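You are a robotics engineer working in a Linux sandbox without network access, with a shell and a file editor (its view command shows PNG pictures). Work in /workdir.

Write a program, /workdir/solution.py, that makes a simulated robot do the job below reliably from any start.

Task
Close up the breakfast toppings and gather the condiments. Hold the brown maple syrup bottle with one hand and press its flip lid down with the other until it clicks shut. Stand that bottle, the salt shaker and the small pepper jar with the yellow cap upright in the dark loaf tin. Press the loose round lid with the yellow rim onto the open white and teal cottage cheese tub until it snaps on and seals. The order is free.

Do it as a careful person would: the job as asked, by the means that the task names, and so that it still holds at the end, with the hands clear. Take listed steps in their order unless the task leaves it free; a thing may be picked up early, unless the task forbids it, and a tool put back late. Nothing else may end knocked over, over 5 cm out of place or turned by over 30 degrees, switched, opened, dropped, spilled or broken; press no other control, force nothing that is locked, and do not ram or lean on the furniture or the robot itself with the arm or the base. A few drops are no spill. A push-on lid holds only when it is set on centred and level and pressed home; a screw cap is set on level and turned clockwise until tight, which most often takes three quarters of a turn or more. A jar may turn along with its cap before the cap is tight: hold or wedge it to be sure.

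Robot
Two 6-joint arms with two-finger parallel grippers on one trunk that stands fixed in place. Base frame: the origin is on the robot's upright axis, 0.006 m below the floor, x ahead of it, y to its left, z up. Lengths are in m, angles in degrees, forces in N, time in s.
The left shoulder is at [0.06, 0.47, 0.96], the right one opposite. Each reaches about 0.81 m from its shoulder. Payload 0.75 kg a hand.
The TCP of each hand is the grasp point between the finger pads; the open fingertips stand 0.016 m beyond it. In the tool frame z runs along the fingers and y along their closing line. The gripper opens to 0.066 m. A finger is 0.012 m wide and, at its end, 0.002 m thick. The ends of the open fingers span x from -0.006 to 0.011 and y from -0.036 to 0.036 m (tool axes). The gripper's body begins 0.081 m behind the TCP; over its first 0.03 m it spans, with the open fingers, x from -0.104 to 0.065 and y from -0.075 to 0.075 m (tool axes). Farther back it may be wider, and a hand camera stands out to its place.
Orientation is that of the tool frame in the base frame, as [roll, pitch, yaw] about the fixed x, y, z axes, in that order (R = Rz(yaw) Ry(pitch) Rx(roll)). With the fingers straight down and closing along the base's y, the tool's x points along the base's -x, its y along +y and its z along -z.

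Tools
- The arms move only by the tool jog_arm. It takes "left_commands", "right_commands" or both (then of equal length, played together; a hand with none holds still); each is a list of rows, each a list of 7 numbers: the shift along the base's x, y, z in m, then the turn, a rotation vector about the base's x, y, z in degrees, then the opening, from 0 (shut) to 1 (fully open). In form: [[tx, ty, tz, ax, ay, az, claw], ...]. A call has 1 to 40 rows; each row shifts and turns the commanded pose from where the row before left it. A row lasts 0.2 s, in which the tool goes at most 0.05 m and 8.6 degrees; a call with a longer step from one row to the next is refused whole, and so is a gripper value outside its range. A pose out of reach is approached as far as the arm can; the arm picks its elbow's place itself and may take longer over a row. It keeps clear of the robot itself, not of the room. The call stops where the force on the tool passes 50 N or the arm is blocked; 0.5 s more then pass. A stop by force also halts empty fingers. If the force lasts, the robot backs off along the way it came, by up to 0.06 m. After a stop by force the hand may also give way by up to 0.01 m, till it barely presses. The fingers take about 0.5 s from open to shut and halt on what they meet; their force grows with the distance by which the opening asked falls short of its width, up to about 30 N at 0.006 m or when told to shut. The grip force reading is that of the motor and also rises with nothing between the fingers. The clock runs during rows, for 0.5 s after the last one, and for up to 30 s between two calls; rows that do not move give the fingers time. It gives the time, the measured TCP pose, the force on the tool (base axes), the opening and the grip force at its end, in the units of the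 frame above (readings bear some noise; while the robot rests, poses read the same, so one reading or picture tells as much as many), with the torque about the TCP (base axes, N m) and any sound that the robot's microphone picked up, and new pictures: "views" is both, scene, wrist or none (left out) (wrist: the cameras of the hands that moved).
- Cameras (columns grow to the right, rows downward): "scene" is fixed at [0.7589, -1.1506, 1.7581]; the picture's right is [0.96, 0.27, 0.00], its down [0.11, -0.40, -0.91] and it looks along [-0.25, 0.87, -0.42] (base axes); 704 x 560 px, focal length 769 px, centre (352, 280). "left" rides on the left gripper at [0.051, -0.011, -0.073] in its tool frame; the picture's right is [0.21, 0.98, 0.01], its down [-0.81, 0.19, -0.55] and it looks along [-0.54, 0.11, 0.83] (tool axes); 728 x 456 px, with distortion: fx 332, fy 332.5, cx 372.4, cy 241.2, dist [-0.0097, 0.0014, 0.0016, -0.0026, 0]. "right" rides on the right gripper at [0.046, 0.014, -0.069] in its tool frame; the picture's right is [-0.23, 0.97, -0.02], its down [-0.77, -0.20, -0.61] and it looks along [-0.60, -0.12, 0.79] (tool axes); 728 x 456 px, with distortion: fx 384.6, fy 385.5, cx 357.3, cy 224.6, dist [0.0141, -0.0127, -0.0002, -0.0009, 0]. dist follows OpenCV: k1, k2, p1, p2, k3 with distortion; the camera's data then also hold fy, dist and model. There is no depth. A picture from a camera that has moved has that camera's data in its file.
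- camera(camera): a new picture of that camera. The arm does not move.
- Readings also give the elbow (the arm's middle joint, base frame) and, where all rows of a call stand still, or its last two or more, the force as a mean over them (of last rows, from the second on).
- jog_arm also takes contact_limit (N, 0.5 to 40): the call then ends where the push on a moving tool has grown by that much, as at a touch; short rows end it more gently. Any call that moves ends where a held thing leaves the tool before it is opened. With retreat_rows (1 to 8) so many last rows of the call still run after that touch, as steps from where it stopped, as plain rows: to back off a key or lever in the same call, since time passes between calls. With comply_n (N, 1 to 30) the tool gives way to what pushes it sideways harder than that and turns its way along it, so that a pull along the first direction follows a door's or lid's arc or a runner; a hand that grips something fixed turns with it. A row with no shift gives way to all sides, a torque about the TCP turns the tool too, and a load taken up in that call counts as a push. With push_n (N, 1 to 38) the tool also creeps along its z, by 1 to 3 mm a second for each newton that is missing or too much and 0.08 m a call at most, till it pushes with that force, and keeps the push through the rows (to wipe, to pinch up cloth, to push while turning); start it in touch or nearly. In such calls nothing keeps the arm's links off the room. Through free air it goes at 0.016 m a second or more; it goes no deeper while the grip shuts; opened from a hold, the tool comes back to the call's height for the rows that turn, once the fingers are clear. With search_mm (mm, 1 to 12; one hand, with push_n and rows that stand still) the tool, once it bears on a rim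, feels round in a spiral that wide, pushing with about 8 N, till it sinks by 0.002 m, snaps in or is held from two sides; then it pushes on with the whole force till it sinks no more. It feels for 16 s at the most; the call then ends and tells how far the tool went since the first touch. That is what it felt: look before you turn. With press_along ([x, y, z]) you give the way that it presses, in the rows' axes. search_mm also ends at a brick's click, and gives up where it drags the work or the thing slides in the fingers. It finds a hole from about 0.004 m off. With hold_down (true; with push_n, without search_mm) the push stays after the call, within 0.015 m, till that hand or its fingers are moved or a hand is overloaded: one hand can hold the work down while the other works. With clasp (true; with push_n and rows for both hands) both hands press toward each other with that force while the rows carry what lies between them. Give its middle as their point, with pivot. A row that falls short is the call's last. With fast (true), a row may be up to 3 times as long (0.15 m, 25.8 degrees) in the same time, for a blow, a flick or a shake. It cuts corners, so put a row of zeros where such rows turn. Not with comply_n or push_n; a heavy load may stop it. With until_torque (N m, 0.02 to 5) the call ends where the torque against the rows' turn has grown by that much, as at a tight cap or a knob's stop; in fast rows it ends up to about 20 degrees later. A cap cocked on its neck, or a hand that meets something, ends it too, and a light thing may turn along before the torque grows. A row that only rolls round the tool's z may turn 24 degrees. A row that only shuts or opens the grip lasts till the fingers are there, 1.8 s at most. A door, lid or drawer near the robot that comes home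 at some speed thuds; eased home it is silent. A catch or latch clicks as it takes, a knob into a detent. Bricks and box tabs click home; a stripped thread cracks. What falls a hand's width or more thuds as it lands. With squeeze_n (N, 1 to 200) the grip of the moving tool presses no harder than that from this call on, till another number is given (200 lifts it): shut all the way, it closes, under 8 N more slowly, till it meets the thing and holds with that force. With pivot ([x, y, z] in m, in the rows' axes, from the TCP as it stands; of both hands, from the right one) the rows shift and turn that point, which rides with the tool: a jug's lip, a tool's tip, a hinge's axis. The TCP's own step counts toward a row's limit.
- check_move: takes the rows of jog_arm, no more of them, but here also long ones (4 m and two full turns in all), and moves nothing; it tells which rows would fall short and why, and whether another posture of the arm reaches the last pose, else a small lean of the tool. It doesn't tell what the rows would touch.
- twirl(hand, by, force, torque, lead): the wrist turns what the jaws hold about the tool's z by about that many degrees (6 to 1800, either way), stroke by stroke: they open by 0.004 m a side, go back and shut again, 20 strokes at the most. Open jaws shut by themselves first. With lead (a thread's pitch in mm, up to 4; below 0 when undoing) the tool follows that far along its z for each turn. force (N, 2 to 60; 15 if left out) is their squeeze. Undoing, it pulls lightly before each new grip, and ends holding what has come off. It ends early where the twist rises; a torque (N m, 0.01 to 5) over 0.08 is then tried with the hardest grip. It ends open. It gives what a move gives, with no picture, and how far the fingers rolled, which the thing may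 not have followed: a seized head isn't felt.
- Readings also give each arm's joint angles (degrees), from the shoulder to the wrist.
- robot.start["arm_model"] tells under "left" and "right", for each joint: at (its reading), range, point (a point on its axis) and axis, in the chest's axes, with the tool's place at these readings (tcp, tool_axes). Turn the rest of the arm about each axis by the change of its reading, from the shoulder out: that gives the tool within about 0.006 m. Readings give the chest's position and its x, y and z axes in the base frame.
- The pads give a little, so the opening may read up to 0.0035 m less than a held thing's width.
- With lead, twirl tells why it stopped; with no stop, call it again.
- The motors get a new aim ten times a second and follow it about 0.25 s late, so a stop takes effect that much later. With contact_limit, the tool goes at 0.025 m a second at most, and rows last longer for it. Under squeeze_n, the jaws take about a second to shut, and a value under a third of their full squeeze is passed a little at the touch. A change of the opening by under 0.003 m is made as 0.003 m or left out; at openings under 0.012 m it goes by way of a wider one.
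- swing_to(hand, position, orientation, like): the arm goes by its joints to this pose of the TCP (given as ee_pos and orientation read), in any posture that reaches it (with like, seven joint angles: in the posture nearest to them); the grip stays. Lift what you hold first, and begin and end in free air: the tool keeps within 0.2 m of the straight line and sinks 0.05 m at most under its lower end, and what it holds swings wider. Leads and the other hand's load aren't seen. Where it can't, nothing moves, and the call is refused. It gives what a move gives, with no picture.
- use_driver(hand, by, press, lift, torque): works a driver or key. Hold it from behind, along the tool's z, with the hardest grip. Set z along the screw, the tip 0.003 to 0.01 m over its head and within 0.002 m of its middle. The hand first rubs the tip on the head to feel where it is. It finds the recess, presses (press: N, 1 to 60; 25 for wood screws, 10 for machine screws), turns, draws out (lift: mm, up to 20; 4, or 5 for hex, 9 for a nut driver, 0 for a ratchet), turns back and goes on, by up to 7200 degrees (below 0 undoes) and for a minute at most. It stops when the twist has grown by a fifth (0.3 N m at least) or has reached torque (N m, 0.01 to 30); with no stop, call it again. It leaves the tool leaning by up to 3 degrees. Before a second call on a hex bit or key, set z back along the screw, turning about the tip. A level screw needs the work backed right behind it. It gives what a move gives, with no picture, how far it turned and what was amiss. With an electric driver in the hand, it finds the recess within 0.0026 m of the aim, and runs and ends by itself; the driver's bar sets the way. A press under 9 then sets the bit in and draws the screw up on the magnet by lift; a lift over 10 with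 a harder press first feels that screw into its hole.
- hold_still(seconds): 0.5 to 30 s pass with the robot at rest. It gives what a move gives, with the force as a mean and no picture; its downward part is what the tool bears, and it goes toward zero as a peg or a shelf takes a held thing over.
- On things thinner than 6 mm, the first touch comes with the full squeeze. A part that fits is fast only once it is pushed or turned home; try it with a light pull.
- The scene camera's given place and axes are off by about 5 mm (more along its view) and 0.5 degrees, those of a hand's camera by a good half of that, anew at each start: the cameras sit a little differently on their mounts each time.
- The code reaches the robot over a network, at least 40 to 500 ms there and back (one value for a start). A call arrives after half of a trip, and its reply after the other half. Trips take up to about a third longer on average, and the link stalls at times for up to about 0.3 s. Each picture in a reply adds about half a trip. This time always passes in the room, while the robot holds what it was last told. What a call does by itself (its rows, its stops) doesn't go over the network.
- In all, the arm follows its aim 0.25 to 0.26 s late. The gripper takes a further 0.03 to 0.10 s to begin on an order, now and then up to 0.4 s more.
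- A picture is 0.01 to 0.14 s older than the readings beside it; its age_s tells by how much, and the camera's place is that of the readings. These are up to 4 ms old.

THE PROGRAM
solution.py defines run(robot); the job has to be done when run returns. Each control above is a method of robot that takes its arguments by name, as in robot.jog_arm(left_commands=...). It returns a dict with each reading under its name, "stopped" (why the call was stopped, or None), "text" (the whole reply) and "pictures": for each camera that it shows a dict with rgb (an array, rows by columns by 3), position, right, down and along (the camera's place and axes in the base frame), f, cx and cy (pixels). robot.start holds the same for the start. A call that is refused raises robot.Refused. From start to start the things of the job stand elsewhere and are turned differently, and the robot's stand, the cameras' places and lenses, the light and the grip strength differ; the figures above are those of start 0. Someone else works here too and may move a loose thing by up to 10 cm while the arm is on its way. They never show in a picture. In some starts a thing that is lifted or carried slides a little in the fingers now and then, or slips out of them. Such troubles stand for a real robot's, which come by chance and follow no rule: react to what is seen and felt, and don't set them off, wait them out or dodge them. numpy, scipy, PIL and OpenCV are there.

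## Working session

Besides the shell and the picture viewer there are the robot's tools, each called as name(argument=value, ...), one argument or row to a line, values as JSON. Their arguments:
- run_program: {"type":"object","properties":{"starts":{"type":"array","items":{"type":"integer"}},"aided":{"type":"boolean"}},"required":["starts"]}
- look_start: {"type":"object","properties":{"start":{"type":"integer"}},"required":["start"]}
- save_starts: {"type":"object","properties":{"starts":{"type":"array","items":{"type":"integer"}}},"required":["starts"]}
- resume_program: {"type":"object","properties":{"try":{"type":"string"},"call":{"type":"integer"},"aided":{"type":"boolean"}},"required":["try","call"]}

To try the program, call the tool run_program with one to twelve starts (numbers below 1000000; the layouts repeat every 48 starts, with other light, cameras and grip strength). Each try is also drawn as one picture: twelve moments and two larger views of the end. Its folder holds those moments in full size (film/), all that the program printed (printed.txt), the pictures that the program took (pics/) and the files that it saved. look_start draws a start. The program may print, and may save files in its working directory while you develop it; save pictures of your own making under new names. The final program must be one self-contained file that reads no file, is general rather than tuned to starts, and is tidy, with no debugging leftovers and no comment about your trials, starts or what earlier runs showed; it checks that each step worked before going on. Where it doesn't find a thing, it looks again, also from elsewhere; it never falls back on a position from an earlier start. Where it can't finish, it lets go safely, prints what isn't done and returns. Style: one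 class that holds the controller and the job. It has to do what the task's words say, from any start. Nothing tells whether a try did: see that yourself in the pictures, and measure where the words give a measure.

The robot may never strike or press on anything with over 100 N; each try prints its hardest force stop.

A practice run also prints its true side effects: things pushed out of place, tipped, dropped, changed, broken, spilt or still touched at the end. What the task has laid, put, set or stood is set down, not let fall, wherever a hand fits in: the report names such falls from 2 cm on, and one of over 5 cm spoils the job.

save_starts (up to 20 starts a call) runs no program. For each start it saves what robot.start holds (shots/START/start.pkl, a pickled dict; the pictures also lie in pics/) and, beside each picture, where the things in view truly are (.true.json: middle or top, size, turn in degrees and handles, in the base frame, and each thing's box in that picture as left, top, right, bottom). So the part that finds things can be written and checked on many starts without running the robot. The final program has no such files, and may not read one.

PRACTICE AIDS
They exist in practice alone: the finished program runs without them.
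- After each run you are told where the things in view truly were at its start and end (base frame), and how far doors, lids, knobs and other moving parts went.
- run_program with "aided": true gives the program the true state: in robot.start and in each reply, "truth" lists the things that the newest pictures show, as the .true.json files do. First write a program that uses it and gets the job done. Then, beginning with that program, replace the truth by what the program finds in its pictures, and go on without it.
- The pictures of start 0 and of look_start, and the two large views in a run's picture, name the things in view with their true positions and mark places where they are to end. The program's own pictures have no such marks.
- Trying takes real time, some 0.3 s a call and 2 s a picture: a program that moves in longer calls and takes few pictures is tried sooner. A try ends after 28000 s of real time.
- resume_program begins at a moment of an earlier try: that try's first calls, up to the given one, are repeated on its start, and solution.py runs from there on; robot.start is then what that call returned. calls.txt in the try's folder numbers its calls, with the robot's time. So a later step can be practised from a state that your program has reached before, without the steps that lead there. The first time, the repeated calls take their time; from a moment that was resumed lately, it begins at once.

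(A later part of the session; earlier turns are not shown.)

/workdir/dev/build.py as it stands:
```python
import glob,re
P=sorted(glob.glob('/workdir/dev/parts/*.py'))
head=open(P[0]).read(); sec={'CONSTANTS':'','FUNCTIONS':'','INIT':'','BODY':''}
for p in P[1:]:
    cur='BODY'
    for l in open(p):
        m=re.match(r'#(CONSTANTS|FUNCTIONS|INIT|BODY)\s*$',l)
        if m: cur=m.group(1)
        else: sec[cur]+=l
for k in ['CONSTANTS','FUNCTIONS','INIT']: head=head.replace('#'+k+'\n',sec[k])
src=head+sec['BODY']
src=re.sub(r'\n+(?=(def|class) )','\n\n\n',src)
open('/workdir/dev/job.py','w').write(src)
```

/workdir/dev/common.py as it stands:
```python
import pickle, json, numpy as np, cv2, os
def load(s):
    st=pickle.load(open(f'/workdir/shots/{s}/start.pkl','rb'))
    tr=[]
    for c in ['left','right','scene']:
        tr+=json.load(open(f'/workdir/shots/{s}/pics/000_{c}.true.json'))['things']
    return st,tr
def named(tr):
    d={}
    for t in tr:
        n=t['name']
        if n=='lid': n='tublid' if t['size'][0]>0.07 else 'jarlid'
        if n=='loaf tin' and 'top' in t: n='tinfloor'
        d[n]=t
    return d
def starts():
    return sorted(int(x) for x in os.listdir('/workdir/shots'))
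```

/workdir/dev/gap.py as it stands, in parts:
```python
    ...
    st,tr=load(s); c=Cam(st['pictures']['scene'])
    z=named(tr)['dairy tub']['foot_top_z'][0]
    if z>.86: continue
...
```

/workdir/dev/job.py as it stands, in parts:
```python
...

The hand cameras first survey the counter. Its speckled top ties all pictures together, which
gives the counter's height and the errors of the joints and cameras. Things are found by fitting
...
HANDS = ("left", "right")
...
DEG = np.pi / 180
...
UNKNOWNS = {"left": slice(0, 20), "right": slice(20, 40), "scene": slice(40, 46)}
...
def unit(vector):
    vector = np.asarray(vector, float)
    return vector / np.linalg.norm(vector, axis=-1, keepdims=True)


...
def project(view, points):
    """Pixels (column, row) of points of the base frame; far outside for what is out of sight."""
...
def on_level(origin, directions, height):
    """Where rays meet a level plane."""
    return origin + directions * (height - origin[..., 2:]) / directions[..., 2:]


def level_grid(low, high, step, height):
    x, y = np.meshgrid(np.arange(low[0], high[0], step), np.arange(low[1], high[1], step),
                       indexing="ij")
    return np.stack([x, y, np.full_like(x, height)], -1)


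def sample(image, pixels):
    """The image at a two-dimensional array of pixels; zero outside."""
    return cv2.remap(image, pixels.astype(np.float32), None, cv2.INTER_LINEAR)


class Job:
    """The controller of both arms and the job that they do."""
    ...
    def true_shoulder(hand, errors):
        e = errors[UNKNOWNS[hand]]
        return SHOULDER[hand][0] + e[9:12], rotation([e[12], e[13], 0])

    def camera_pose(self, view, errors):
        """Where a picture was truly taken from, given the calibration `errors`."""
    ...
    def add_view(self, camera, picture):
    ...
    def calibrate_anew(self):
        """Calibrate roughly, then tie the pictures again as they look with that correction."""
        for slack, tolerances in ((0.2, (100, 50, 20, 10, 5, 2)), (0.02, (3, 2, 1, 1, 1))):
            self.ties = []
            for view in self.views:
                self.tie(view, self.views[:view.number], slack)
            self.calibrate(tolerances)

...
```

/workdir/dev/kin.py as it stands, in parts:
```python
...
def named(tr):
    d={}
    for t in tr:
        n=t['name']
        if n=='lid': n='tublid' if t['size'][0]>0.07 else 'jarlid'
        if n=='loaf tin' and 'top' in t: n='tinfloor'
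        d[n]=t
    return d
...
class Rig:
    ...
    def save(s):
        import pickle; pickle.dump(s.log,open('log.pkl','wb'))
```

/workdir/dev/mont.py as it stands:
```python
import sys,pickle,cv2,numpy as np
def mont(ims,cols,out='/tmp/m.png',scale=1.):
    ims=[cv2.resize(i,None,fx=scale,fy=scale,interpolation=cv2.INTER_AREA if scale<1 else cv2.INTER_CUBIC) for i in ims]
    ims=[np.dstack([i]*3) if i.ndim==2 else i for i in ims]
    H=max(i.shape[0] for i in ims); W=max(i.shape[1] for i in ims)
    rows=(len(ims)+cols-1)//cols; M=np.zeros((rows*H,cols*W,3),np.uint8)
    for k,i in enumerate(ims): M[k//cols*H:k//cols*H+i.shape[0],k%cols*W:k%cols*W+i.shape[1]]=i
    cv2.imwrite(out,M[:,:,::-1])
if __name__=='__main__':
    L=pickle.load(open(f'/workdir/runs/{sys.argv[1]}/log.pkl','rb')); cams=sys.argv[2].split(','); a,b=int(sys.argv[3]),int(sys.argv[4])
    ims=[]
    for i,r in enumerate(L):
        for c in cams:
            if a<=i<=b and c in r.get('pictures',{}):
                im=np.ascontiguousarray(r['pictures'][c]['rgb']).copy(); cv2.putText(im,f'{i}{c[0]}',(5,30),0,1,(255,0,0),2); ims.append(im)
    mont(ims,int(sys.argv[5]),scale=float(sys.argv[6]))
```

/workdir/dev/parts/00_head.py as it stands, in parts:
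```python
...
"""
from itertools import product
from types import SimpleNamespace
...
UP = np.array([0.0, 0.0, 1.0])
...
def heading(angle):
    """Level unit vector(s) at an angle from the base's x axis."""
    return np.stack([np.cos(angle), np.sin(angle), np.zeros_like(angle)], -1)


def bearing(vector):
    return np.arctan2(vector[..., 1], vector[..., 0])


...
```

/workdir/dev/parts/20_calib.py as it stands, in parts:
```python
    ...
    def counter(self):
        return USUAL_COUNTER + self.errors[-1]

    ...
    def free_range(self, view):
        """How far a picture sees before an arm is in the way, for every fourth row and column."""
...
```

run_program(
  starts=[0,3,6,9,12,22,30,33,37,46],
  aided=true,
)

```text
start 0: the program ran to its end; ended at 45 s after 21 calls; force stops 0; side effects: none; picture: runs/019_start0/film.png
truly, at the start (base frame, m): maple flavor bottle middle [0.45, 0.551, 1.017], turned -43.0 degrees; maple flavor bottle flip lid middle [0.474, 0.577, 1.123], turned to 126.0 degrees (shut 0.0, open 150.0); loaf tin top [0.674, 0.608, 0.933], turned -6.0 degrees; spice jar middle [0.355, 0.768, 0.982], turned 1.0 degrees; salt shaker middle [0.307, 0.295, 0.972], turned 141.0 degrees; dairy tub middle [0.504, 0.235, 0.987], turned -17.0 degrees; pastry blender middle [0.417, -0.33, 0.944], turned -94.0 degrees; lid middle [0.355, 0.768, 1.03], turned 1.0 degrees; kitchen scale tare button middle [0.572, -0.394, 0.949], slid to -0.0 (shut 0.0, open 0.002); lid middle [0.36, 0.131, 0.933], turned -50.0 degrees; kitchen scale middle [0.665, -0.336, 0.938], turned -91.0 degrees; loaf tin middle [0.674, 0.608, 0.966], turned -6.0 degrees; flour ramekin middle [0.367, -0.082, 0.953], turned -69.0 degrees
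truly, at the end (base frame, m): maple flavor bottle middle [0.45, 0.551, 1.017], turned -43.0 degrees; maple flavor bottle flip lid middle [0.474, 0.577, 1.123], turned to 126.0 degrees (shut 0.0, open 150.0); loaf tin top [0.674, 0.608, 0.933], turned -6.0 degrees; spice jar middle [0.355, 0.768, 0.982], turned 1.0 degrees; salt shaker middle [0.307, 0.295, 0.972], turned 141.0 degrees; dairy tub middle [0.504, 0.235, 0.987], turned -17.0 degrees; lid middle [0.355, 0.768, 1.03], turned 1.0 degrees; flour ramekin middle [0.367, -0.082, 0.953], turned -69.0 degrees; pastry blender middle [0.417, -0.33, 0.944], turned -94.0 degrees
truly, parts that move: maple flavor bottle flip lid turns from 0 (shut) to 150 (open) degrees: 126 at the start, 126 to 126 on the way, 126 at the end; kitchen scale tare button slides from 0 (shut) to 2 (open) mm: -0 at the start, -0 to -0 on the way, -0 at the end

start 3: the program ran to its end; ended at 41 s after 21 calls; force stops 0; side effects: none; picture: runs/019_start3/film.png
truly, at the start (base frame, m): maple flavor bottle middle [0.321, -0.012, 0.985], turned -155.0 degrees; maple flavor bottle flip lid middle [0.338, -0.047, 1.08], turned to 147.7 degrees (shut 0.0, open 150.0); spice jar middle [0.325, 0.345, 0.951], turned 128.0 degrees; salt shaker middle [0.259, -0.085, 0.945], turned 101.0 degrees; dairy tub middle [0.524, -0.204, 0.955], turned 153.0 degrees; lid middle [0.325, 0.345, 0.997], turned 128.0 degrees; rolling pin middle [0.4, 0.581, 0.928], turned -120.0 degrees; flour ramekin middle [0.307, -0.66, 0.922], turned -112.0 degrees; cereal bowl middle [0.555, -0.389, 0.934], turned -78.0 degrees; lid middle [0.303, -0.202, 0.903], turned -129.0 degrees; butter pack middle [0.619, -0.531, 0.918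], turned -115.0 degrees; teaspoon middle [0.558, -0.635, 0.906], turned -34.0 degrees; pastry blender middle [0.374, -0.809, 0.913], turned -94.0 degrees
truly, at the end (base frame, m): maple flavor bottle middle [0.321, -0.012, 0.985], turned -155.0 degrees; maple flavor bottle flip lid middle [0.338, -0.047, 1.08], turned to 147.7 degrees (shut 0.0, open 150.0); loaf tin top [0.519, 0.032, 0.903], turned -142.0 degrees; spice jar middle [0.325, 0.345, 0.951], turned 128.0 degrees; salt shaker middle [0.259, -0.085, 0.945], turned 101.0 degrees; dairy tub middle [0.524, -0.204, 0.955], turned 153.0 degrees; lid middle [0.303, -0.202, 0.903], turned -129.0 degrees; rolling pin middle [0.4, 0.581, 0.928], turned -120.0 degrees; lid middle [0.325, 0.345, 0.997], turned 128.0 degrees
truly, parts that move: maple flavor bottle flip lid turns from 0 (shut) to 150 (open) degrees: 147.7 at the start, 147.7 to 147.7 on the way, 147.7 at the end; kitchen scale tare button slides from 0 (shut) to 2 (open) mm: -0 at the start, -0 to -0 on the way, -0 at the end

start 6: the program ran to its end; ended at 50 s after 21 calls; force stops 0; side effects: none; picture: runs/019_start6/film.png
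truly, at the start (base frame, m): maple flavor bottle middle [0.372, 0.163, 0.998], turned -84.0 degrees; maple flavor bottle flip lid middle [0.404, 0.167, 1.103], turned to 115.8 degrees (shut 0.0, open 150.0); spice jar middle [0.461, -0.031, 0.963], turned 51.0 degrees; salt shaker middle [0.446, 0.223, 0.953], turned -54.0 degrees; dairy tub middle [0.586, -0.138, 0.968], turned -178.0 degrees; flour ramekin middle [0.484, -0.484, 0.934], turned -72.0 degrees; pastry blender middle [0.476, -0.721, 0.925], turned -92.0 degrees; rolling pin middle [0.536, 0.695, 0.938], turned -81.0 degrees; lid middle [0.444, -0.179, 0.915], turned -93.0 degrees; cereal bowl middle [0.637, -0.35, 0.945], turned -95.0 degrees; teaspoon middle [0.604, -0.587, 0.917], turned -5.0 degrees
truly, at the end (base frame, m): maple flavor bottle middle [0.372, 0.163, 0.998], turned -84.0 degrees; maple flavor bottle flip lid middle [0.404, 0.167, 1.103], turned to 115.8 degrees (shut 0.0, open 150.0); spice jar middle [0.461, -0.031, 0.963], turned 51.0 degrees; salt shaker middle [0.446, 0.223, 0.953], turned -54.0 degrees; dairy tub middle [0.586, -0.138, 0.968], turned -178.0 degrees; lid middle [0.461, -0.031, 1.01], turned 51.0 degrees; lid middle [0.444, -0.179, 0.915], turned -93.0 degrees
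truly, parts that move: maple flavor bottle flip lid turns from 0 (shut) to 150 (open) degrees: 115.8 at the start, 115.8 to 115.8 on the way, 115.8 at the end

start 9: the program ran to its end; ended at 43 s after 21 calls; force stops 0; side effects: none; picture: runs/019_start9/film.png
truly, at the start (base frame, m): maple flavor bottle middle [0.444, -0.436, 0.989], turned 92.0 degrees; maple flavor bottle flip lid middle [0.408, -0.438, 1.09], turned to 132.0 degrees (shut 0.0, open 150.0); loaf tin top [0.64, -0.575, 0.906], turned -1.0 degrees; spice jar middle [0.371, -0.62, 0.954], turned 52.0 degrees; salt shaker middle [0.638, -0.268, 0.948], turned -20.0 degrees; dairy tub middle [0.486, -0.726, 0.959], turned -140.0 degrees; lid middle [0.371, -0.62, 1.001], turned 52.0 degrees
truly, at the end (base frame, m): maple flavor bottle middle [0.444, -0.436, 0.989], turned 92.0 degrees; maple flavor bottle flip lid middle [0.408, -0.438, 1.09], turned to 132.0 degrees (shut 0.0, open 150.0); spice jar middle [0.371, -0.62, 0.954], turned 52.0 degrees; salt shaker middle [0.638, -0.268, 0.948], turned -20.0 degrees; dairy tub middle [0.486, -0.726, 0.959], turned -140.0 degrees
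truly, parts that move: maple flavor bottle flip lid turns from 0 (shut) to 150 (open) degrees: 132 at the start, 132 to 132 on the way, 132 at the end

start 12: the program ran to its end; ended at 54 s after 21 calls; force stops 0; side effects: none; picture: runs/019_start12/film.png
truly, at the start (base frame, m): maple flavor bottle middle [0.275, -0.017, 0.884], turned -113.0 degrees; maple flavor bottle flip lid middle [0.306, -0.03, 0.973], turned to 141.5 degrees (shut 0.0, open 150.0); loaf tin top [0.501, -0.001, 0.809], turned 97.0 degrees; spice jar middle [0.367, 0.167, 0.853], turned 16.0 degrees; salt shaker middle [0.276, -0.144, 0.846], turned 26.0 degrees; dairy tub middle [0.46, -0.202, 0.857], turned 152.0 degrees; lid middle [0.367, 0.167, 0.895], turned 16.0 degrees; lid middle [0.355, -0.245, 0.81], turned -47.0 degrees; loaf tin middle [0.501, -0.001, 0.838], turned 97.0 degrees; cereal bowl middle [0.583, -0.37, 0.836], turned -93.0 degrees; flour ramekin middle [0.301, -0.532, 0.827], turned -38.0 degrees
truly, at the end (base frame, m): maple flavor bottle middle [0.275, -0.017, 0.884], turned -113.0 degrees; maple flavor bottle flip lid middle [0.306, -0.03, 0.973], turned to 141.5 degrees (shut 0.0, open 150.0); loaf tin top [0.501, -0.001, 0.809], turned 97.0 degrees; spice jar middle [0.367, 0.167, 0.853], turned 16.0 degrees; salt shaker middle [0.276, -0.144, 0.846], turned 26.0 degrees; dairy tub middle [0.46, -0.202, 0.857], turned 152.0 degrees; rolling pin middle [0.307, 0.637, 0.832], turned -109.0 degrees
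truly, parts that move: maple flavor bottle flip lid turns from 0 (shut) to 150 (open) degrees: 141.5 at the start, 141.5 to 141.5 on the way, 141.5 at the end

start 22: the program ran to its end; ended at 45 s after 21 calls; force stops 0; side effects: none; picture: runs/019_start22/film.png
truly, at the start (base frame, m): maple flavor bottle middle [0.238, 0.138, 0.882], turned 48.0 degrees; maple flavor bottle flip lid middle [0.212, 0.162, 0.968], turned to 149.7 degrees (shut 0.0, open 150.0); loaf tin top [0.545, 0.273, 0.807], turned 61.0 degrees; spice jar middle [0.285, -0.019, 0.85], turned 147.0 degrees; salt shaker middle [0.298, 0.321, 0.843], turned -17.0 degrees; dairy tub middle [0.422, -0.045, 0.855], turned 130.0 degrees; flour ramekin middle [0.305, -0.491, 0.825], turned -143.0 degrees; lid middle [0.285, -0.019, 0.892], turned 147.0 degrees; loaf tin middle [0.545, 0.273, 0.836], turned 61.0 degrees; pastry blender middle [0.361, -0.664, 0.815], turned -90.0 degrees; teaspoon middle [0.494, -0.412, 0.81], turned -5.0 degrees
truly, at the end (base frame, m): maple flavor bottle middle [0.238, 0.138, 0.882], turned 48.0 degrees; maple flavor bottle flip lid middle [0.212, 0.162, 0.968], turned to 149.7 degrees (shut 0.0, open 150.0); spice jar middle [0.285, -0.019, 0.85], turned 147.0 degrees; salt shaker middle [0.298, 0.321, 0.843], turned -17.0 degrees; dairy tub middle [0.422, -0.045, 0.855], turned 130.0 degrees; lid middle [0.285, -0.019, 0.892], turned 147.0 degrees; rolling pin middle [0.314, 0.617, 0.829], turned -54.0 degrees
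truly, parts that move: maple flavor bottle flip lid turns from 0 (shut) to 150 (open) degrees: 149.7 at the start, 149.7 to 149.7 on the way, 149.7 at the end

start 30: the program ran to its end; ended at 42 s after 21 calls; force stops 0; side effects: none; picture: runs/019_start30/film.png
truly, at the start (base frame, m): maple flavor bottle middle [0.446, -0.489, 0.985], turned 42.0 degrees; maple flavor bottle flip lid middle [0.423, -0.464, 1.089], turned to 125.1 degrees (shut 0.0, open 150.0); spice jar middle [0.542, -0.477, 0.951], turned -55.0 degrees; salt shaker middle [0.36, -0.667, 0.943], turned 118.0 degrees; dairy tub middle [0.496, -0.776, 0.956], turned -17.0 degrees; lid middle [0.542, -0.477, 0.997], turned -55.0 degrees
truly, at the end (base frame, m): maple flavor bottle middle [0.446, -0.489, 0.985], turned 42.0 degrees; maple flavor bottle flip lid middle [0.423, -0.464, 1.089], turned to 125.1 degrees (shut 0.0, open 150.0); spice jar middle [0.542, -0.477, 0.951], turned -55.0 degrees; salt shaker middle [0.36, -0.667, 0.943], turned 118.0 degrees; dairy tub middle [0.496, -0.776, 0.956], turned -17.0 degrees
truly, parts that move: maple flavor bottle flip lid turns from 0 (shut) to 150 (open) degrees: 125.1 at the start, 125.1 to 125.1 on the way, 125.1 at the end

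start 33: the program ran to its end; ended at 42 s after 21 calls; force stops 0; side effects: none; picture: runs/019_start33/film.png
truly, at the start (base frame, m): maple flavor bottle middle [0.335, 0.624, 0.995], turned -179.0 degrees; maple flavor bottle flip lid middle [0.336, 0.586, 1.095], turned to 139.8 degrees (shut 0.0, open 150.0); spice jar middle [0.464, 0.426, 0.96], turned 91.0 degrees; salt shaker middle [0.388, 0.842, 0.951], turned -125.0 degrees; dairy tub middle [0.649, 0.363, 0.965], turned -177.0 degrees; lid middle [0.464, 0.426, 1.008], turned 91.0 degrees; lid middle [0.344, 0.292, 0.913], turned -37.0 degrees; pastry blender middle [0.45, -0.271, 0.922], turned -88.0 degrees; kitchen scale tare button middle [0.612, -0.319, 0.928], slid to -0.0 (shut 0.0, open 0.002); flour ramekin middle [0.354, -0.111, 0.932], turned -76.0 degrees
truly, at the end (base frame, m): maple flavor bottle middle [0.335, 0.624, 0.995], turned -179.0 degrees; maple flavor bottle flip lid middle [0.336, 0.586, 1.095], turned to 139.8 degrees (shut 0.0, open 150.0); spice jar middle [0.464, 0.426, 0.96], turned 91.0 degrees; salt shaker middle [0.388, 0.842, 0.951], turned -125.0 degrees; dairy tub middle [0.649, 0.363, 0.965], turned -177.0 degrees; flour ramekin middle [0.354, -0.111, 0.932], turned -76.0 degrees; pastry blender middle [0.45, -0.271, 0.922], turned -88.0 degrees; lid middle [0.464, 0.426, 1.008], turned 91.0 degrees
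truly, parts that move: maple flavor bottle flip lid turns from 0 (shut) to 150 (open) degrees: 139.8 at the start, 139.8 to 139.8 on the way, 139.8 at the end; kitchen scale tare button slides from 0 (shut) to 2 (open) mm: -0 at the start, -0 to -0 on the way, -0 at the end

start 37: the program ran to its end; ended at 47 s after 21 calls; force stops 0; side effects: none; picture: runs/019_start37/film.png
truly, at the start (base frame, m): maple flavor bottle middle [0.275, 0.08, 0.877], turned 61.0 degrees; maple flavor bottle flip lid middle [0.246, 0.096, 0.965], turned to 138.4 degrees (shut 0.0, open 150.0); loaf tin top [0.48, 0.173, 0.805], turned -34.0 degrees; spice jar middle [0.275, 0.188, 0.847], turned 66.0 degrees; salt shaker middle [0.401, -0.095, 0.842], turned -59.0 degrees; dairy tub middle [0.557, -0.174, 0.851], turned 5.0 degrees; lid middle [0.275, 0.188, 0.888], turned 66.0 degrees; lid middle [0.318, -0.211, 0.805], turned -97.0 degrees; loaf tin middle [0.48, 0.173, 0.833], turned -34.0 degrees; rolling pin middle [0.285, 0.481, 0.824], turned -102.0 degrees
truly, at the end (base frame, m): maple flavor bottle middle [0.275, 0.08, 0.877], turned 61.0 degrees; maple flavor bottle flip lid middle [0.246, 0.096, 0.965], turned to 138.4 degrees (shut 0.0, open 150.0); loaf tin top [0.48, 0.173, 0.805], turned -34.0 degrees; spice jar middle [0.275, 0.188, 0.847], turned 66.0 degrees; salt shaker middle [0.401, -0.095, 0.842], turned -59.0 degrees; dairy tub middle [0.557, -0.174, 0.851], turned 5.0 degrees; rolling pin middle [0.285, 0.481, 0.824], turned -102.0 degrees
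truly, parts that move: maple flavor bottle flip lid turns from 0 (shut) to 150 (open) degrees: 138.4 at the start, 138.4 to 138.4 on the way, 138.4 at the end

start 46: the program ran to its end; ended at 48 s after 21 calls; force stops 0; side effects: none; picture: runs/019_start46/film.png
truly, at the start (base frame, m): maple flavor bottle middle [0.328, 0.316, 0.897], turned 144.0 degrees; maple flavor bottle flip lid middle [0.31, 0.291, 0.99], turned to 124.9 degrees (shut 0.0, open 150.0); loaf tin top [0.506, 0.051, 0.822], turned 131.0 degrees; spice jar middle [0.325, -0.002, 0.866], turned -112.0 degrees; salt shaker middle [0.315, -0.085, 0.859], turned 30.0 degrees; dairy tub middle [0.393, -0.267, 0.87], turned 73.0 degrees; lid middle [0.325, -0.002, 0.908], turned -112.0 degrees; lid middle [0.29, -0.183, 0.823], turned -106.0 degrees; loaf tin middle [0.506, 0.051, 0.852], turned 131.0 degrees; cereal bowl middle [0.552, -0.289, 0.849], turned -72.0 degrees
truly, at the end (base frame, m): maple flavor bottle middle [0.328, 0.316, 0.897], turned 144.0 degrees; maple flavor bottle flip lid middle [0.31, 0.291, 0.99], turned to 124.9 degrees (shut 0.0, open 150.0); spice jar middle [0.325, -0.002, 0.866], turned -112.0 degrees; salt shaker middle [0.315, -0.085, 0.859], turned 30.0 degrees; dairy tub middle [0.393, -0.267, 0.87], turned 73.0 degrees; lid middle [0.325, -0.002, 0.908], turned -112.0 degrees; lid middle [0.29, -0.183, 0.823], turned -106.0 degrees; rolling pin middle [0.371, 0.602, 0.844], turned -80.0 degrees
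truly, parts that move: maple flavor bottle flip lid turns from 0 (shut) to 150 (open) degrees: 124.9 at the start, 124.9 to 124.9 on the way, 124.9 at the end
```

```bash
cd /workdir/dev; cat > off.py <<'EOF'
"offline: rebuild a job from the survey of a recorded run"
import glob,os,pickle,time,sys
from job import *
from kin import named
from mont import mont
np.set_printoptions(precision=4,suppress=True,linewidth=200)
def surveys():
    d={}
    for p in sorted(glob.glob('/workdir/runs/*/log.pkl')):
        n,s=p.split('/')[-2].split('_start')
        if int(n)>=18 and 'survey' in open(p.replace('log.pkl','dev.txt')).read(3000): d.setdefault(int(s),p)
    return dict(sorted(d.items()))
def rebuild(s,fresh=False):
    p=surveys()[s] if isinstance(s,int) else f'/workdir/runs/{s}/log.pkl'
    L=pickle.load(open(p,'rb')); j=Job(SimpleNamespace(start=L[0])); T={}
    for r in L[:22]:
        j.reading=r; T.update(named(r.get('truth') or []))
        for item in r.get('pictures',{}).items(): j.add_view(*item)
    c=p.replace('log.pkl','cal.npy')
    if fresh or not os.path.exists(c): j.calibrate_anew(); np.save(c,j.errors)
    else:
        j.errors=np.load(c)
        for v in j.views: v.position,v.axes=j.camera_pose(v,j.errors)
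        j.shoulder={h:j.true_shoulder(h,j.errors) for h in HANDS}
    return j,T
if __name__=='__main__':
    for s in [int(a) for a in sys.argv[1:]] or surveys():
        t=time.time(); j,T=rebuild(s,True)
        n={c:sum(c in(a.camera,b.camera) for a,b,*_ in j.ties) for c in UNKNOWNS}
        print(s,'dz %.1f'%((j.counter-T['dairy tub']['foot_top_z'][0])*1e3),n,(j.errors[:6]/DEG).round(1),(j.errors[20:26]/DEG).round(1),'%.0fs'%(time.time()-t),flush=True)
EOF
python3 off.py
```

```text
0 dz -1.1 {'left': 105, 'right': 65, 'scene': 51} [-0.2  0.6  0.3  0.7 -0.8 -1.1] [ 0.4  0.3  0.3 -1.1 -2.9  1. ] 10s
3 dz -0.7 {'left': 92, 'right': 75, 'scene': 39} [ 0.8 -0.4  0.2 -1.2  2.2 -2.2] [ 0.5 -0.1 -0.5 -0.3 -2.  -0.3] 12s
6 dz -0.9 {'left': 81, 'right': 90, 'scene': 59} [ 0.7  0.1  0.1 -2.3 -0.3 -0.2] [ 1.5 -0.3 -0.6 -4.9 -0.  -5.5] 11s
9 dz -1.7 {'left': 7, 'right': 67, 'scene': 24} [ 0.2 -0.1 -0.6  1.6  1.2 -1.2] [ 0.4 -0.   0.1 -0.6 -3.1 -1.2] 9s
12 dz -2.1 {'left': 106, 'right': 92, 'scene': 41} [ 0.8  0.1  0.  -1.8  1.9  0.3] [ 2.4 -0.2 -0.4 -6.4 -0.3  2.6] 12s
13 dz -0.3 {'left': 104, 'right': 111, 'scene': 57} [-1.1 -0.  -0.4  2.9 -0.4 -0.7] [-1.7  0.4  0.3  4.1  0.9 -2.2] 11s
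22 dz 0.3 {'left': 101, 'right': 97, 'scene': 60} [ 0.7  0.4 -0.1 -2.1  0.2 -2.4] [ 0.7  0.1 -0.3 -2.2 -1.6  0.8] 12s
30 dz -1.2 {'left': 27, 'right': 85, 'scene': 39} [ 0.9 -0.1 -0.2 -2.1  0.4  2.4] [ 0.4  0.2 -0.2 -0.4 -1.8  1.5] 9s
33 dz -0.4 {'left': 91, 'right': 81, 'scene': 40} [ 0.5  0.1 -0.6 -1.2  0.4  0.5] [ 0.3  0.3 -0.2 -0.9  0.7  0.4] 11s
36 dz 0.3 {'left': 0, 'right': 62, 'scene': 33} [0. 0. 0. 0. 0. 0.] [ 0.1  0.1 -0.4 -0.5 -1.3  1.4] 7s
37 dz -1.6 {'left': 105, 'right': 101, 'scene': 51} [ 1.8 -0.  -0.  -4.7  0.7 -2.9] [-0.1  0.1 -0.7  1.5 -2.  -0.9] 11s
46 dz -0.4 {'left': 106, 'right': 110, 'scene': 55} [-1.2  0.5 -0.3  1.1 -2.1  0.6] [-0.9 -0.3  0.4  1.1  4.8 -1.2] 13s
```

```bash
cd /workdir/dev; cat > /tmp/o.py <<'EOF'
import sys; sys.path.insert(0,'/workdir/dev')
from off import *
def blur(a,s): return cv2.GaussianBlur(a,(0,0),s)
ims=[]
for s in map(int,sys.argv[1:]):
    j,T=rebuild(s); t=time.time(); step=.0025
    g=level_grid((0,-1.1),(.9,1.1),step,j.counter); N=[];W=[];C=[]
    for v in j.views:
        px=project(v,g); d=np.linalg.norm(g-v.position,axis=-1)
        ok=(sample(j.free_range(v),px/4)>8)&(unit(g-v.position)[...,2]<-.3)
        rgb=sample(blur(v.rgb.astype(np.float32),.6),px); grey=np.log(rgb.mean(2)+20)
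        b=blur(grey,.7)-blur(grey,2.); b/=np.sqrt(blur(b*b,2.)+.008**2)
        N.append(b*ok); W.append(ok); C.append(rgb)
    N=np.array(N); W=np.array(W); w=W.astype(np.float32)
    for it in range(2):
        tot=(N*w).sum(0); A=[]
        for n,k in zip(N,w):
            o=tot-n*k; A.append(blur(o*n,3)/np.sqrt((blur(o*o,3)+.1)*(blur(n*n,3)+.05)))
        A=np.array(A); w=np.clip(A*2.5-.5,0,1)*W
    B=(A>.6)&W
    mos=sum(c/np.median(c[b],0)*140*b[...,None] for c,b in zip(C,B) if b.sum()>100)/np.maximum(B.sum(0),1)[...,None]
    G=g[::2,::2]; H=np.full(G.shape[:2],.2)
    for h in np.arange(.18,-.001,-.02):
        free=0
        for v,b in zip(j.views,B):
            sp=on_level(v.position,G+UP*h-v.position,j.counter); free=free+sample(b.astype(np.float32),((sp[...,:2]-g[0,0,:2])/step)[...,::-1])
        H[free>1.5]=h
    print(time.time()-t)
    hm=cv2.applyColorMap((cv2.resize(H,None,fx=2,fy=2,interpolation=0)*1275).astype(np.uint8),cv2.COLORMAP_JET)[...,::-1].copy()
    for k,x in T.items():
        if 'centre' in x: cv2.putText(hm,k[:2],(int((x['centre'][1]+1.1)/step)-8,int(x['centre'][0]/step)+4),0,.5,(255,255,255),1)
    ims+=[np.clip(mos,0,255).astype(np.uint8),hm]
mont(ims,2)
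EOF
python3 /tmp/o.py 0 13 36
```

```text
2.2807135581970215
2.1421775817871094
2.1695141792297363
```

View /tmp/m.png

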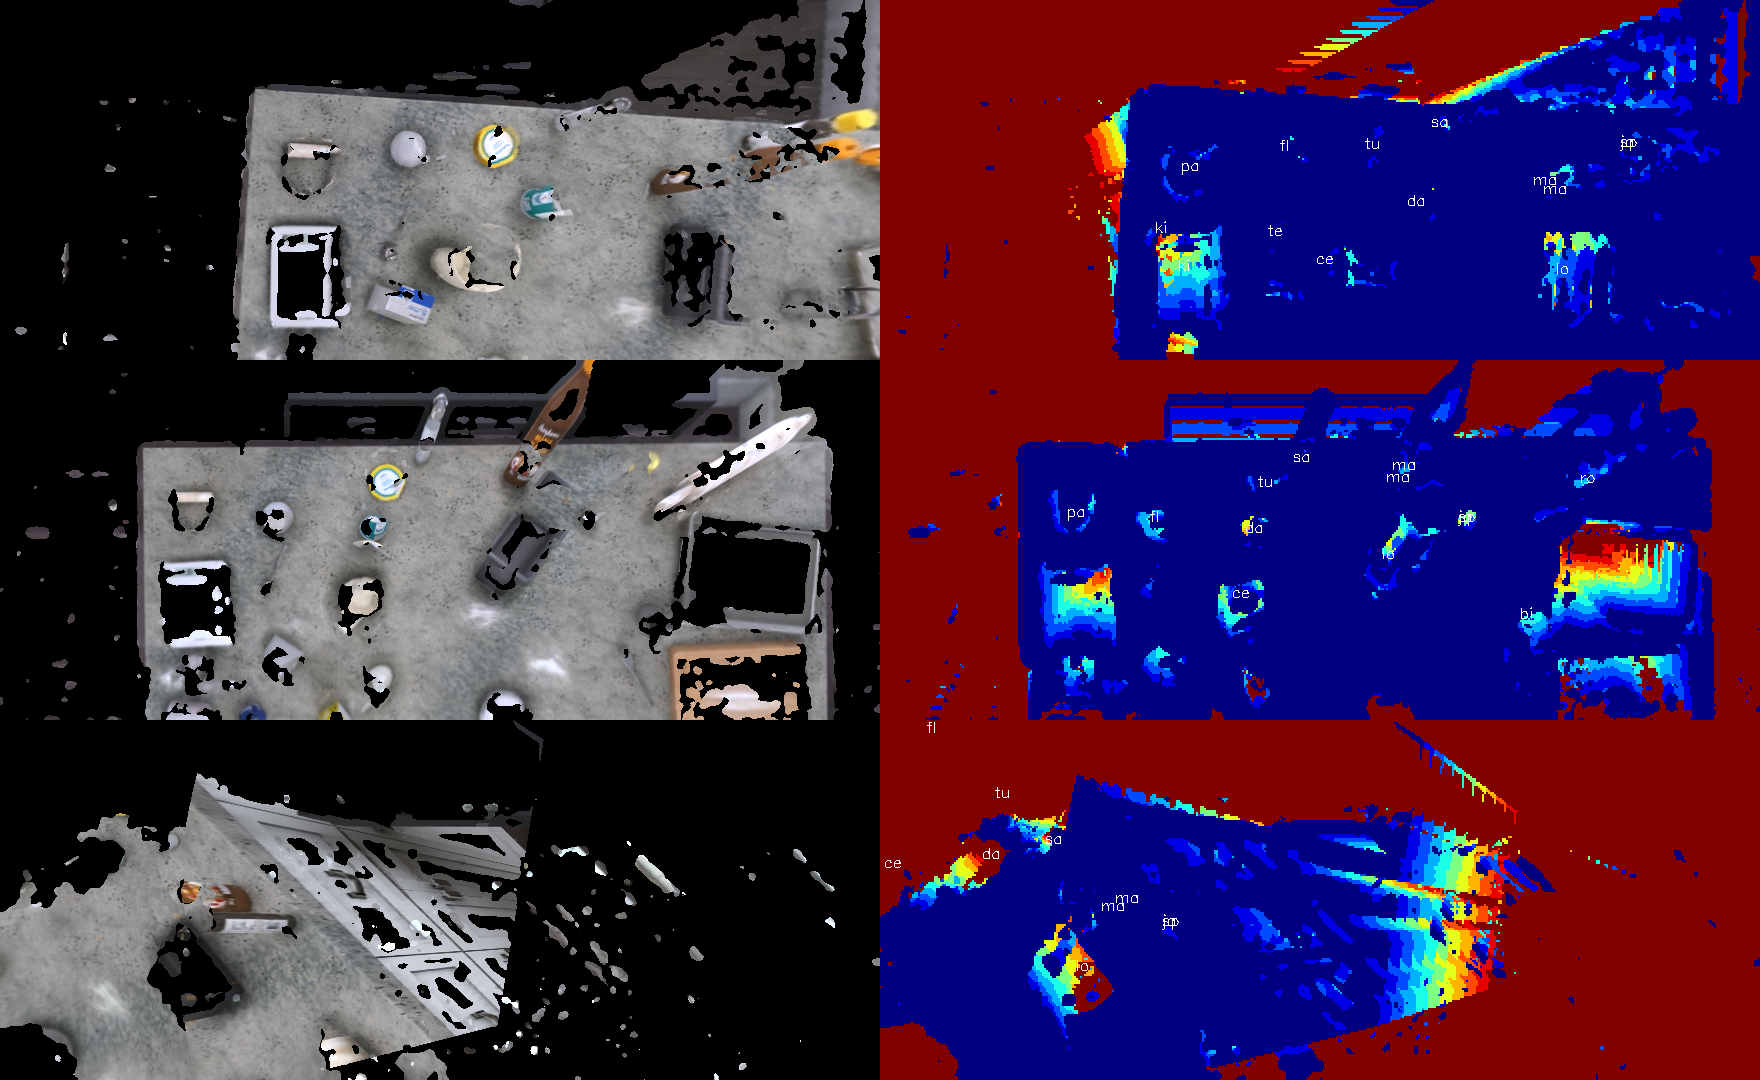

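```bash
cd /workdir/dev; cat > /tmp/o.py <<'EOF'
import sys; sys.path.insert(0,'/workdir/dev')
from off import *
from itertools import combinations
def blur(a,s): return cv2.GaussianBlur(a,(0,0),s)
ims=[]
for s in map(int,sys.argv[1:]):
    j,T=rebuild(s); t=time.time(); step=.0025
    g=level_grid((0,-1.1),(.9,1.1),step,j.counter).astype(np.float32); V=j.views
    for v in V:
        px=project(v,g); d=(g-v.position).astype(np.float32); v.run=d[...,:2]/d[...,2:]
        v.ok=(sample(j.free_range(v),px/4)>8)&(unit(d)[...,2]<-.3)
        rgb=sample(blur(v.rgb.astype(np.float32),.6),px); grey=np.log(rgb.mean(2)+20)
        b=blur(grey,.7)-blur(grey,2.); b/=np.sqrt(blur(b*b,2.)+.008**2)
        v.n=b*v.ok; v.e=np.sqrt(cv2.blur(v.n**2,(11,11))+.05); v.c=cv2.medianBlur(rgb,5); v.agree=np.zeros(b.shape,np.float32)
    for a,b in combinations(V,2):
        if (a.ok&b.ok).sum()<500: continue
        d=a.run-b.run
        c=cv2.blur(a.n*b.n,(11,11))/(a.e*b.e)*(d[...,0]**2+d[...,1]**2>.25**2)
        a.agree=np.maximum(a.agree,c); b.agree=np.maximum(b.agree,c)
    B=[];o={}
    for v in V:
        b=(v.agree>.55)&v.ok; v.w=np.median(v.c[v.agree>.7],0) if (v.agree>.7).sum()>500 else np.full(3,1.)
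        o.setdefault(v.camera,[]).append(int(v.w[1]))
        r=v.c/v.w; B.append(cv2.morphologyEx((b&(r.min(2)>.55)&(r.max(2)<1.35)&(np.ptp(r,axis=2)<.16)).astype(np.uint8),cv2.MORPH_OPEN,np.ones((5,5))))
    B=np.array(B); print(o)
    mos=sum(v.c/v.w*140*b[...,None] for v,b in zip(V,B))/np.maximum(B.sum(0),1)[...,None]
    G=g[::2,::2]; H=np.full(G.shape[:2],.2)
    for h in np.arange(.18,-.001,-.02):
        free=0
        for v,b in zip(V,B):
            sp=on_level(v.position,G+UP*h-v.position,j.counter); free=free+sample(b.astype(np.float32),((sp[...,:2]-g[0,0,:2])/step)[...,::-1])
        H[free>1.5]=h
    print(time.time()-t)
    hm=cv2.applyColorMap((cv2.resize(H,None,fx=2,fy=2,interpolation=0)*1275).astype(np.uint8),cv2.COLORMAP_JET)[...,::-1].copy()
    for k,x in T.items():
        if 'centre' in x: cv2.putText(hm,k[:2],(int((x['centre'][1]+1.1)/step)+8,int(x['centre'][0]/step)+4),0,.5,(255,255,255),1)
    ims+=[np.clip(mos,0,255).astype(np.uint8),hm]
mont(ims,2)
EOF
python3 /tmp/o.py 0 13 36
```

```text
{'scene': [146, 145, 147], 'right': [157, 149, 171, 169, 154, 156, 151, 1, 147, 159, 158], 'left': [139, 140, 127, 137, 143, 139, 124, 137, 139, 138, 137]}
3.4303054809570312
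{'scene': [141, 145, 143], 'right': [119, 134, 137, 124, 135, 122, 145, 129, 126, 142, 152], 'left': [141, 139, 147, 137, 126, 134, 137, 127, 127, 147, 134]}
3.473052978515625
{'scene': [123, 124, 126], 'right': [133, 145, 133, 147, 141, 58, 145, 137, 136, 132, 131], 'left': [65, 77, 136, 61, 1, 103, 141, 171, 1, 1, 1]}
3.410093069076538
```

View /tmp/m.png

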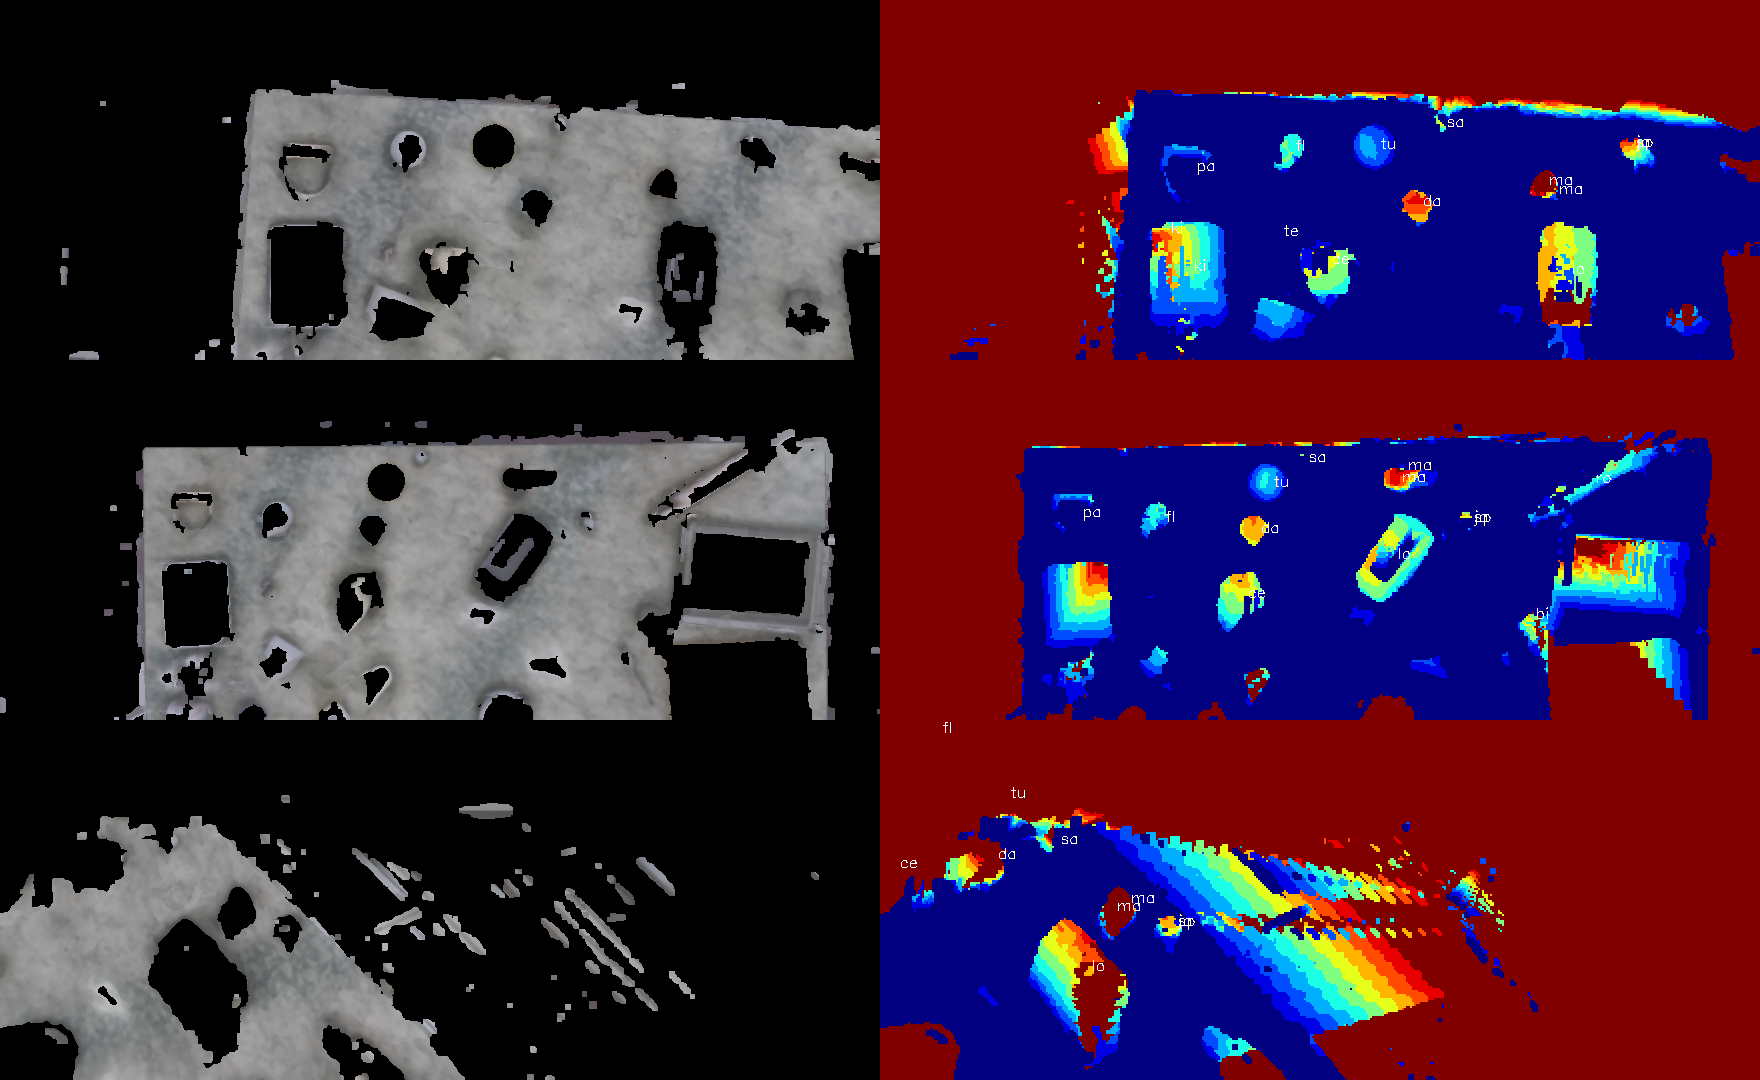

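```bash
cd /workdir/dev; cat > /tmp/o2.py <<'EOF'
import sys; sys.path.insert(0,'/workdir/dev')
from common import *
np.set_printoptions(precision=1,suppress=True)
D={}
for s in range(48):
    n=named(load(s)[1]); z=n['dairy tub']['foot_top_z'][0]
    for k in ['dairy tub','tublid','maple flavor bottle','spice jar','jarlid','salt shaker','loaf tin']:
        if k in n: D.setdefault(k,[]).append(np.array(n[k]['size'])*928/z)
for k,v in D.items(): print(k,np.mean(v,0),np.min(v,0),np.max(v,0))
EOF
python3 /tmp/o2.py
cat > parts/30_map.py <<'EOF'
#CONSTANTS

# The map of the counter: its corners and the size of a cell. Things that are no part of the job
# are taken to be at most as high as CLUTTER_HEIGHT.
MAP_LOW, MAP_HIGH, CELL, CLUTTER_HEIGHT = np.array([-0.05, -1.15]), np.array([0.9, 1.15]), 0.0025, 0.09
#FUNCTIONS

def blur(image, width):
    return cv2.GaussianBlur(image, (0, 0), width)


def on_map(layer, points):
    """A layer of the counter's map at any number of points."""
    cells = np.rint((points[..., :2] - MAP_LOW) / CELL).astype(int)
    return layer[cells[..., 0].clip(0, layer.shape[0] - 1), cells[..., 1].clip(0, layer.shape[1] - 1)]

#INIT
        self.grey = {}
        self.clutter = self.inward = self.edge = None
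#BODY

    # ---------------------------------------------------------------- the counter

    def find_bare(self, views, grid):
        """For each view, the cells of the map in which it sees the bare counter.

        Those have the counter's colour, and speckles that lie alike in a view from elsewhere.
        """
        layers, window = [], (9, 9)
        for view in views:
            pixels, sight = project(view, grid), unit(grid - view.position).astype(np.float32)
            seen = (sample(self.free_range(view), pixels / 4) > 8) & (sight[..., 2] < -0.3)
            colour = sample(blur(view.rgb.astype(np.float32), 0.6), pixels)
            light = np.log(colour.mean(2) + 20)
            slope = np.array(np.gradient(blur(light, 0.7) - blur(light, 2.5)))
            slope *= seen / np.sqrt((slope**2).sum(0) + 0.003**2)
            layers.append(SimpleNamespace(seen=seen, slope=slope, run=sight[..., :2] / sight[..., 2:],
                                          colour=cv2.medianBlur(colour, 5), likeness=0 * light))
        for a, b in combinations(layers, 2):
            if (a.seen & b.seen).sum() > 500:
                xx, yy = (cv2.blur(both, window) for both in a.slope * b.slope)
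                xy = cv2.blur(a.slope[0] * b.slope[1] + a.slope[1] * b.slope[0], window)
                likeness = (xx + yy - cv2.magnitude(xx - yy, xy)) * (cv2.magnitude(*cv2.split(a.run - b.run)) > 0.2)
                a.likeness, b.likeness = np.maximum(a.likeness, likeness), np.maximum(b.likeness, likeness)
        for camera in UNKNOWNS:
            colours = np.vstack([layer.colour[layer.likeness > 0.6]
                                 for view, layer in zip(views, layers) if view.camera == camera])
            self.grey[camera] = np.median(colours, 0) if len(colours) > 500 else np.full(3, 140, np.float32)
        bare = []
        for view, layer in zip(views, layers):
            tint = layer.colour / self.grey[view.camera]
            fits = ((blur(layer.likeness, 1.5) > 0.38) & (np.ptp(tint, axis=2) < 0.2)
                    & (np.abs(tint.mean(2) - 0.95) < 0.45))
            bare.append(cv2.morphologyEx(fits.astype(np.uint8), cv2.MORPH_OPEN, np.ones((7, 7))))
        return bare

    def map_counter(self):
        """Find how high things may stand in each cell of the map, and the counter's front edge."""
        grid = level_grid(MAP_LOW, MAP_HIGH, CELL, self.counter)
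        bare = self.find_bare(self.views, grid)
        heights = np.full(grid[::2, ::2].shape[:2], CLUTTER_HEIGHT, np.float32)
        for height in np.arange(CLUTTER_HEIGHT - 0.015, -0.001, -0.015):
            points = grid[::2, ::2] + height * UP
            heights[sum(on_map(own, on_level(view.position, points - view.position, self.counter))
                        for view, own in zip(self.views, bare)) > 1] = max(height, 0)
        self.clutter = cv2.resize(cv2.medianBlur(heights, 3), grid.shape[1::-1], interpolation=cv2.INTER_NEAREST)
        self.find_edge(grid)

    def find_edge(self, grid):
        """Find the front edge roughly as the border of the bare cells, then as a step to the dark."""
        labels, _ = ndimage.label(ndimage.binary_opening(self.clutter < 0.001, np.ones((9, 9))))
        spots = grid[labels == np.bincount(labels[labels > 0]).argmax()][::7]
        angles = np.arange(-60, 61) * DEG
        depths = spots @ heading(angles).T
        edges = np.percentile(depths, 0.5, axis=0)
        best = (depths < edges + 0.03).sum(0).argmax()
        angle, edge = angles[best], edges[best]
        middle = spots[depths[:, best] < edge + 0.01].mean(0)
        for reach in (1, 0.2):
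            turns, shifts = (part.ravel() * reach for part in np.mgrid[-1:1:21j, -1:1:21j])
            inward = heading(angle + 2.5 * DEG * turns)[:, None]
            centres = middle + 0.025 * shifts[:, None, None] * inward
            points = centres + np.cross(UP, inward) * np.linspace(-0.7, 0.7, 140)[:, None]
            step = np.zeros(len(points))
            for view in self.views:
                if (view.position - middle) @ heading(angle) > 0:
                    light = np.minimum(view.rgb[..., 1] / self.grey[view.camera][1], 0.9).astype(np.float32)
                    inner, outer = (sample(light, project(view, points + side * (0.001 + 0.002 * reach) * inward))
                                    for side in (1, -1))
                    step += ((inner - outer) * (inner * outer > 0)).sum(1)
            middle, angle = centres[step.argmax(), 0], bearing(inward[step.argmax(), 0])
        self.inward = heading(angle)
        self.edge = middle @ self.inward
EOF
sed -i 's/^from itertools import product/from itertools import combinations, product/' parts/00_head.py; python3 build.py
cat > /tmp/o.py <<'EOF'
import sys; sys.path.insert(0,'/workdir/dev')
from off import *
ims=[]
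for s in map(int,sys.argv[1:]):
    j,T=rebuild(s); t=time.time(); j.map_counter(); print(s,'%.1f'%(time.time()-t),bearing(j.inward)/DEG,j.edge,j.grey['left'],j.grey['right'])
    hm=cv2.applyColorMap((j.clutter*2500).astype(np.uint8),cv2.COLORMAP_JET)[...,::-1].copy()
    g=level_grid(MAP_LOW,MAP_HIGH,CELL,0); hm[abs(g@j.inward-j.edge)<.002]=255
    for k,x in T.items():
        if 'centre' in x and 'size' in x: cv2.putText(hm,k[:2],tuple(((x['centre'][:2]-MAP_LOW)/CELL).astype(int)[::-1]+[12,4]),0,.6,(255,255,255),1)
    ims+=[hm]
mont(ims,3,scale=.7)
EOF
python3 /tmp/o.py 0 3 6 9 12 13 22 30 33 36 37 46
```

```text
dairy tub [ 96.7  96.7 117.8] [ 95.3  95.3 116.4] [ 98.1  98.1 119.4]
tublid [105.6 105.6  10.3] [104.2 104.2  10. ] [107.2 107.2  10.6]
maple flavor bottle [ 77.6  49.5 179.3] [ 76.5  48.7 177.1] [ 78.7  50.7 181.7]
spice jar [ 46.4  46.4 107.8] [ 45.5  45.5 106.5] [ 47.4  47.4 109.5]
jarlid [42.2 42.2 19.4] [41.4 41.4 18.9] [43.  43.  20.1]
salt shaker [45.3 45.3 94.8] [41.3 41.3 87.7] [ 49.1  49.1 102.8]
loaf tin [269.4 140.1  75.5] [266.5 138.6  74.7] [273.2 142.   76.8]
0 3.2 -3.8499999999999983 0.2514715825783157 [132.3104 137.8205 120.7041] [158.8211 153.574  138.5017]
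3 3.2 -3.800000000000002 0.2510575169570813 [147.3641 147.2422 128.2142] [137.5965 141.813  130.2916]
6 3.1 -2.3500000000000005 0.319990008304433 [147.9278 136.3525 129.1073] [127.029  124.7296 115.8439]
9 3.1 -38.45 0.5551562249149684 [190.8781 208.409  186.7469] [183.4771 184.2522 155.7512]
12 3.1 0.4500000000000001 0.23395548140372294 [130.5958 123.1449 119.5499] [150.7005 135.1737 129.715 ]
13 3.2 0.5500000000000004 0.21240330619341813 [141.9112 139.1013 128.4613] [141.777  134.9269 116.6456]
22 3.1 -0.09999999999999992 0.20536571354250963 [157.6665 163.933  153.6081] [153.0866 138.4185 124.6371]
30 3.0 -37.75000000000001 0.5076101942432045 [172.7784 178.5782 160.3031] [147.0637 136.1017 134.9162]
33 2.9 1.7 0.25779137742455854 [145.6501 154.5426 143.5395] [194.6917 181.9921 168.7588]
36 2.9 -44.5 0.5877040494475055 [140. 140. 140.] [152.5483 138.2534 137.4043]
37 3.2 2.7 0.23235767557769502 [178.655  177.8735 170.2331] [169.3448 172.3846 160.1859]
46 3.1 -1.3 0.2484873548054938 [147.5353 147.6573 135.8278] [142.9622 148.8545 154.9961]
```

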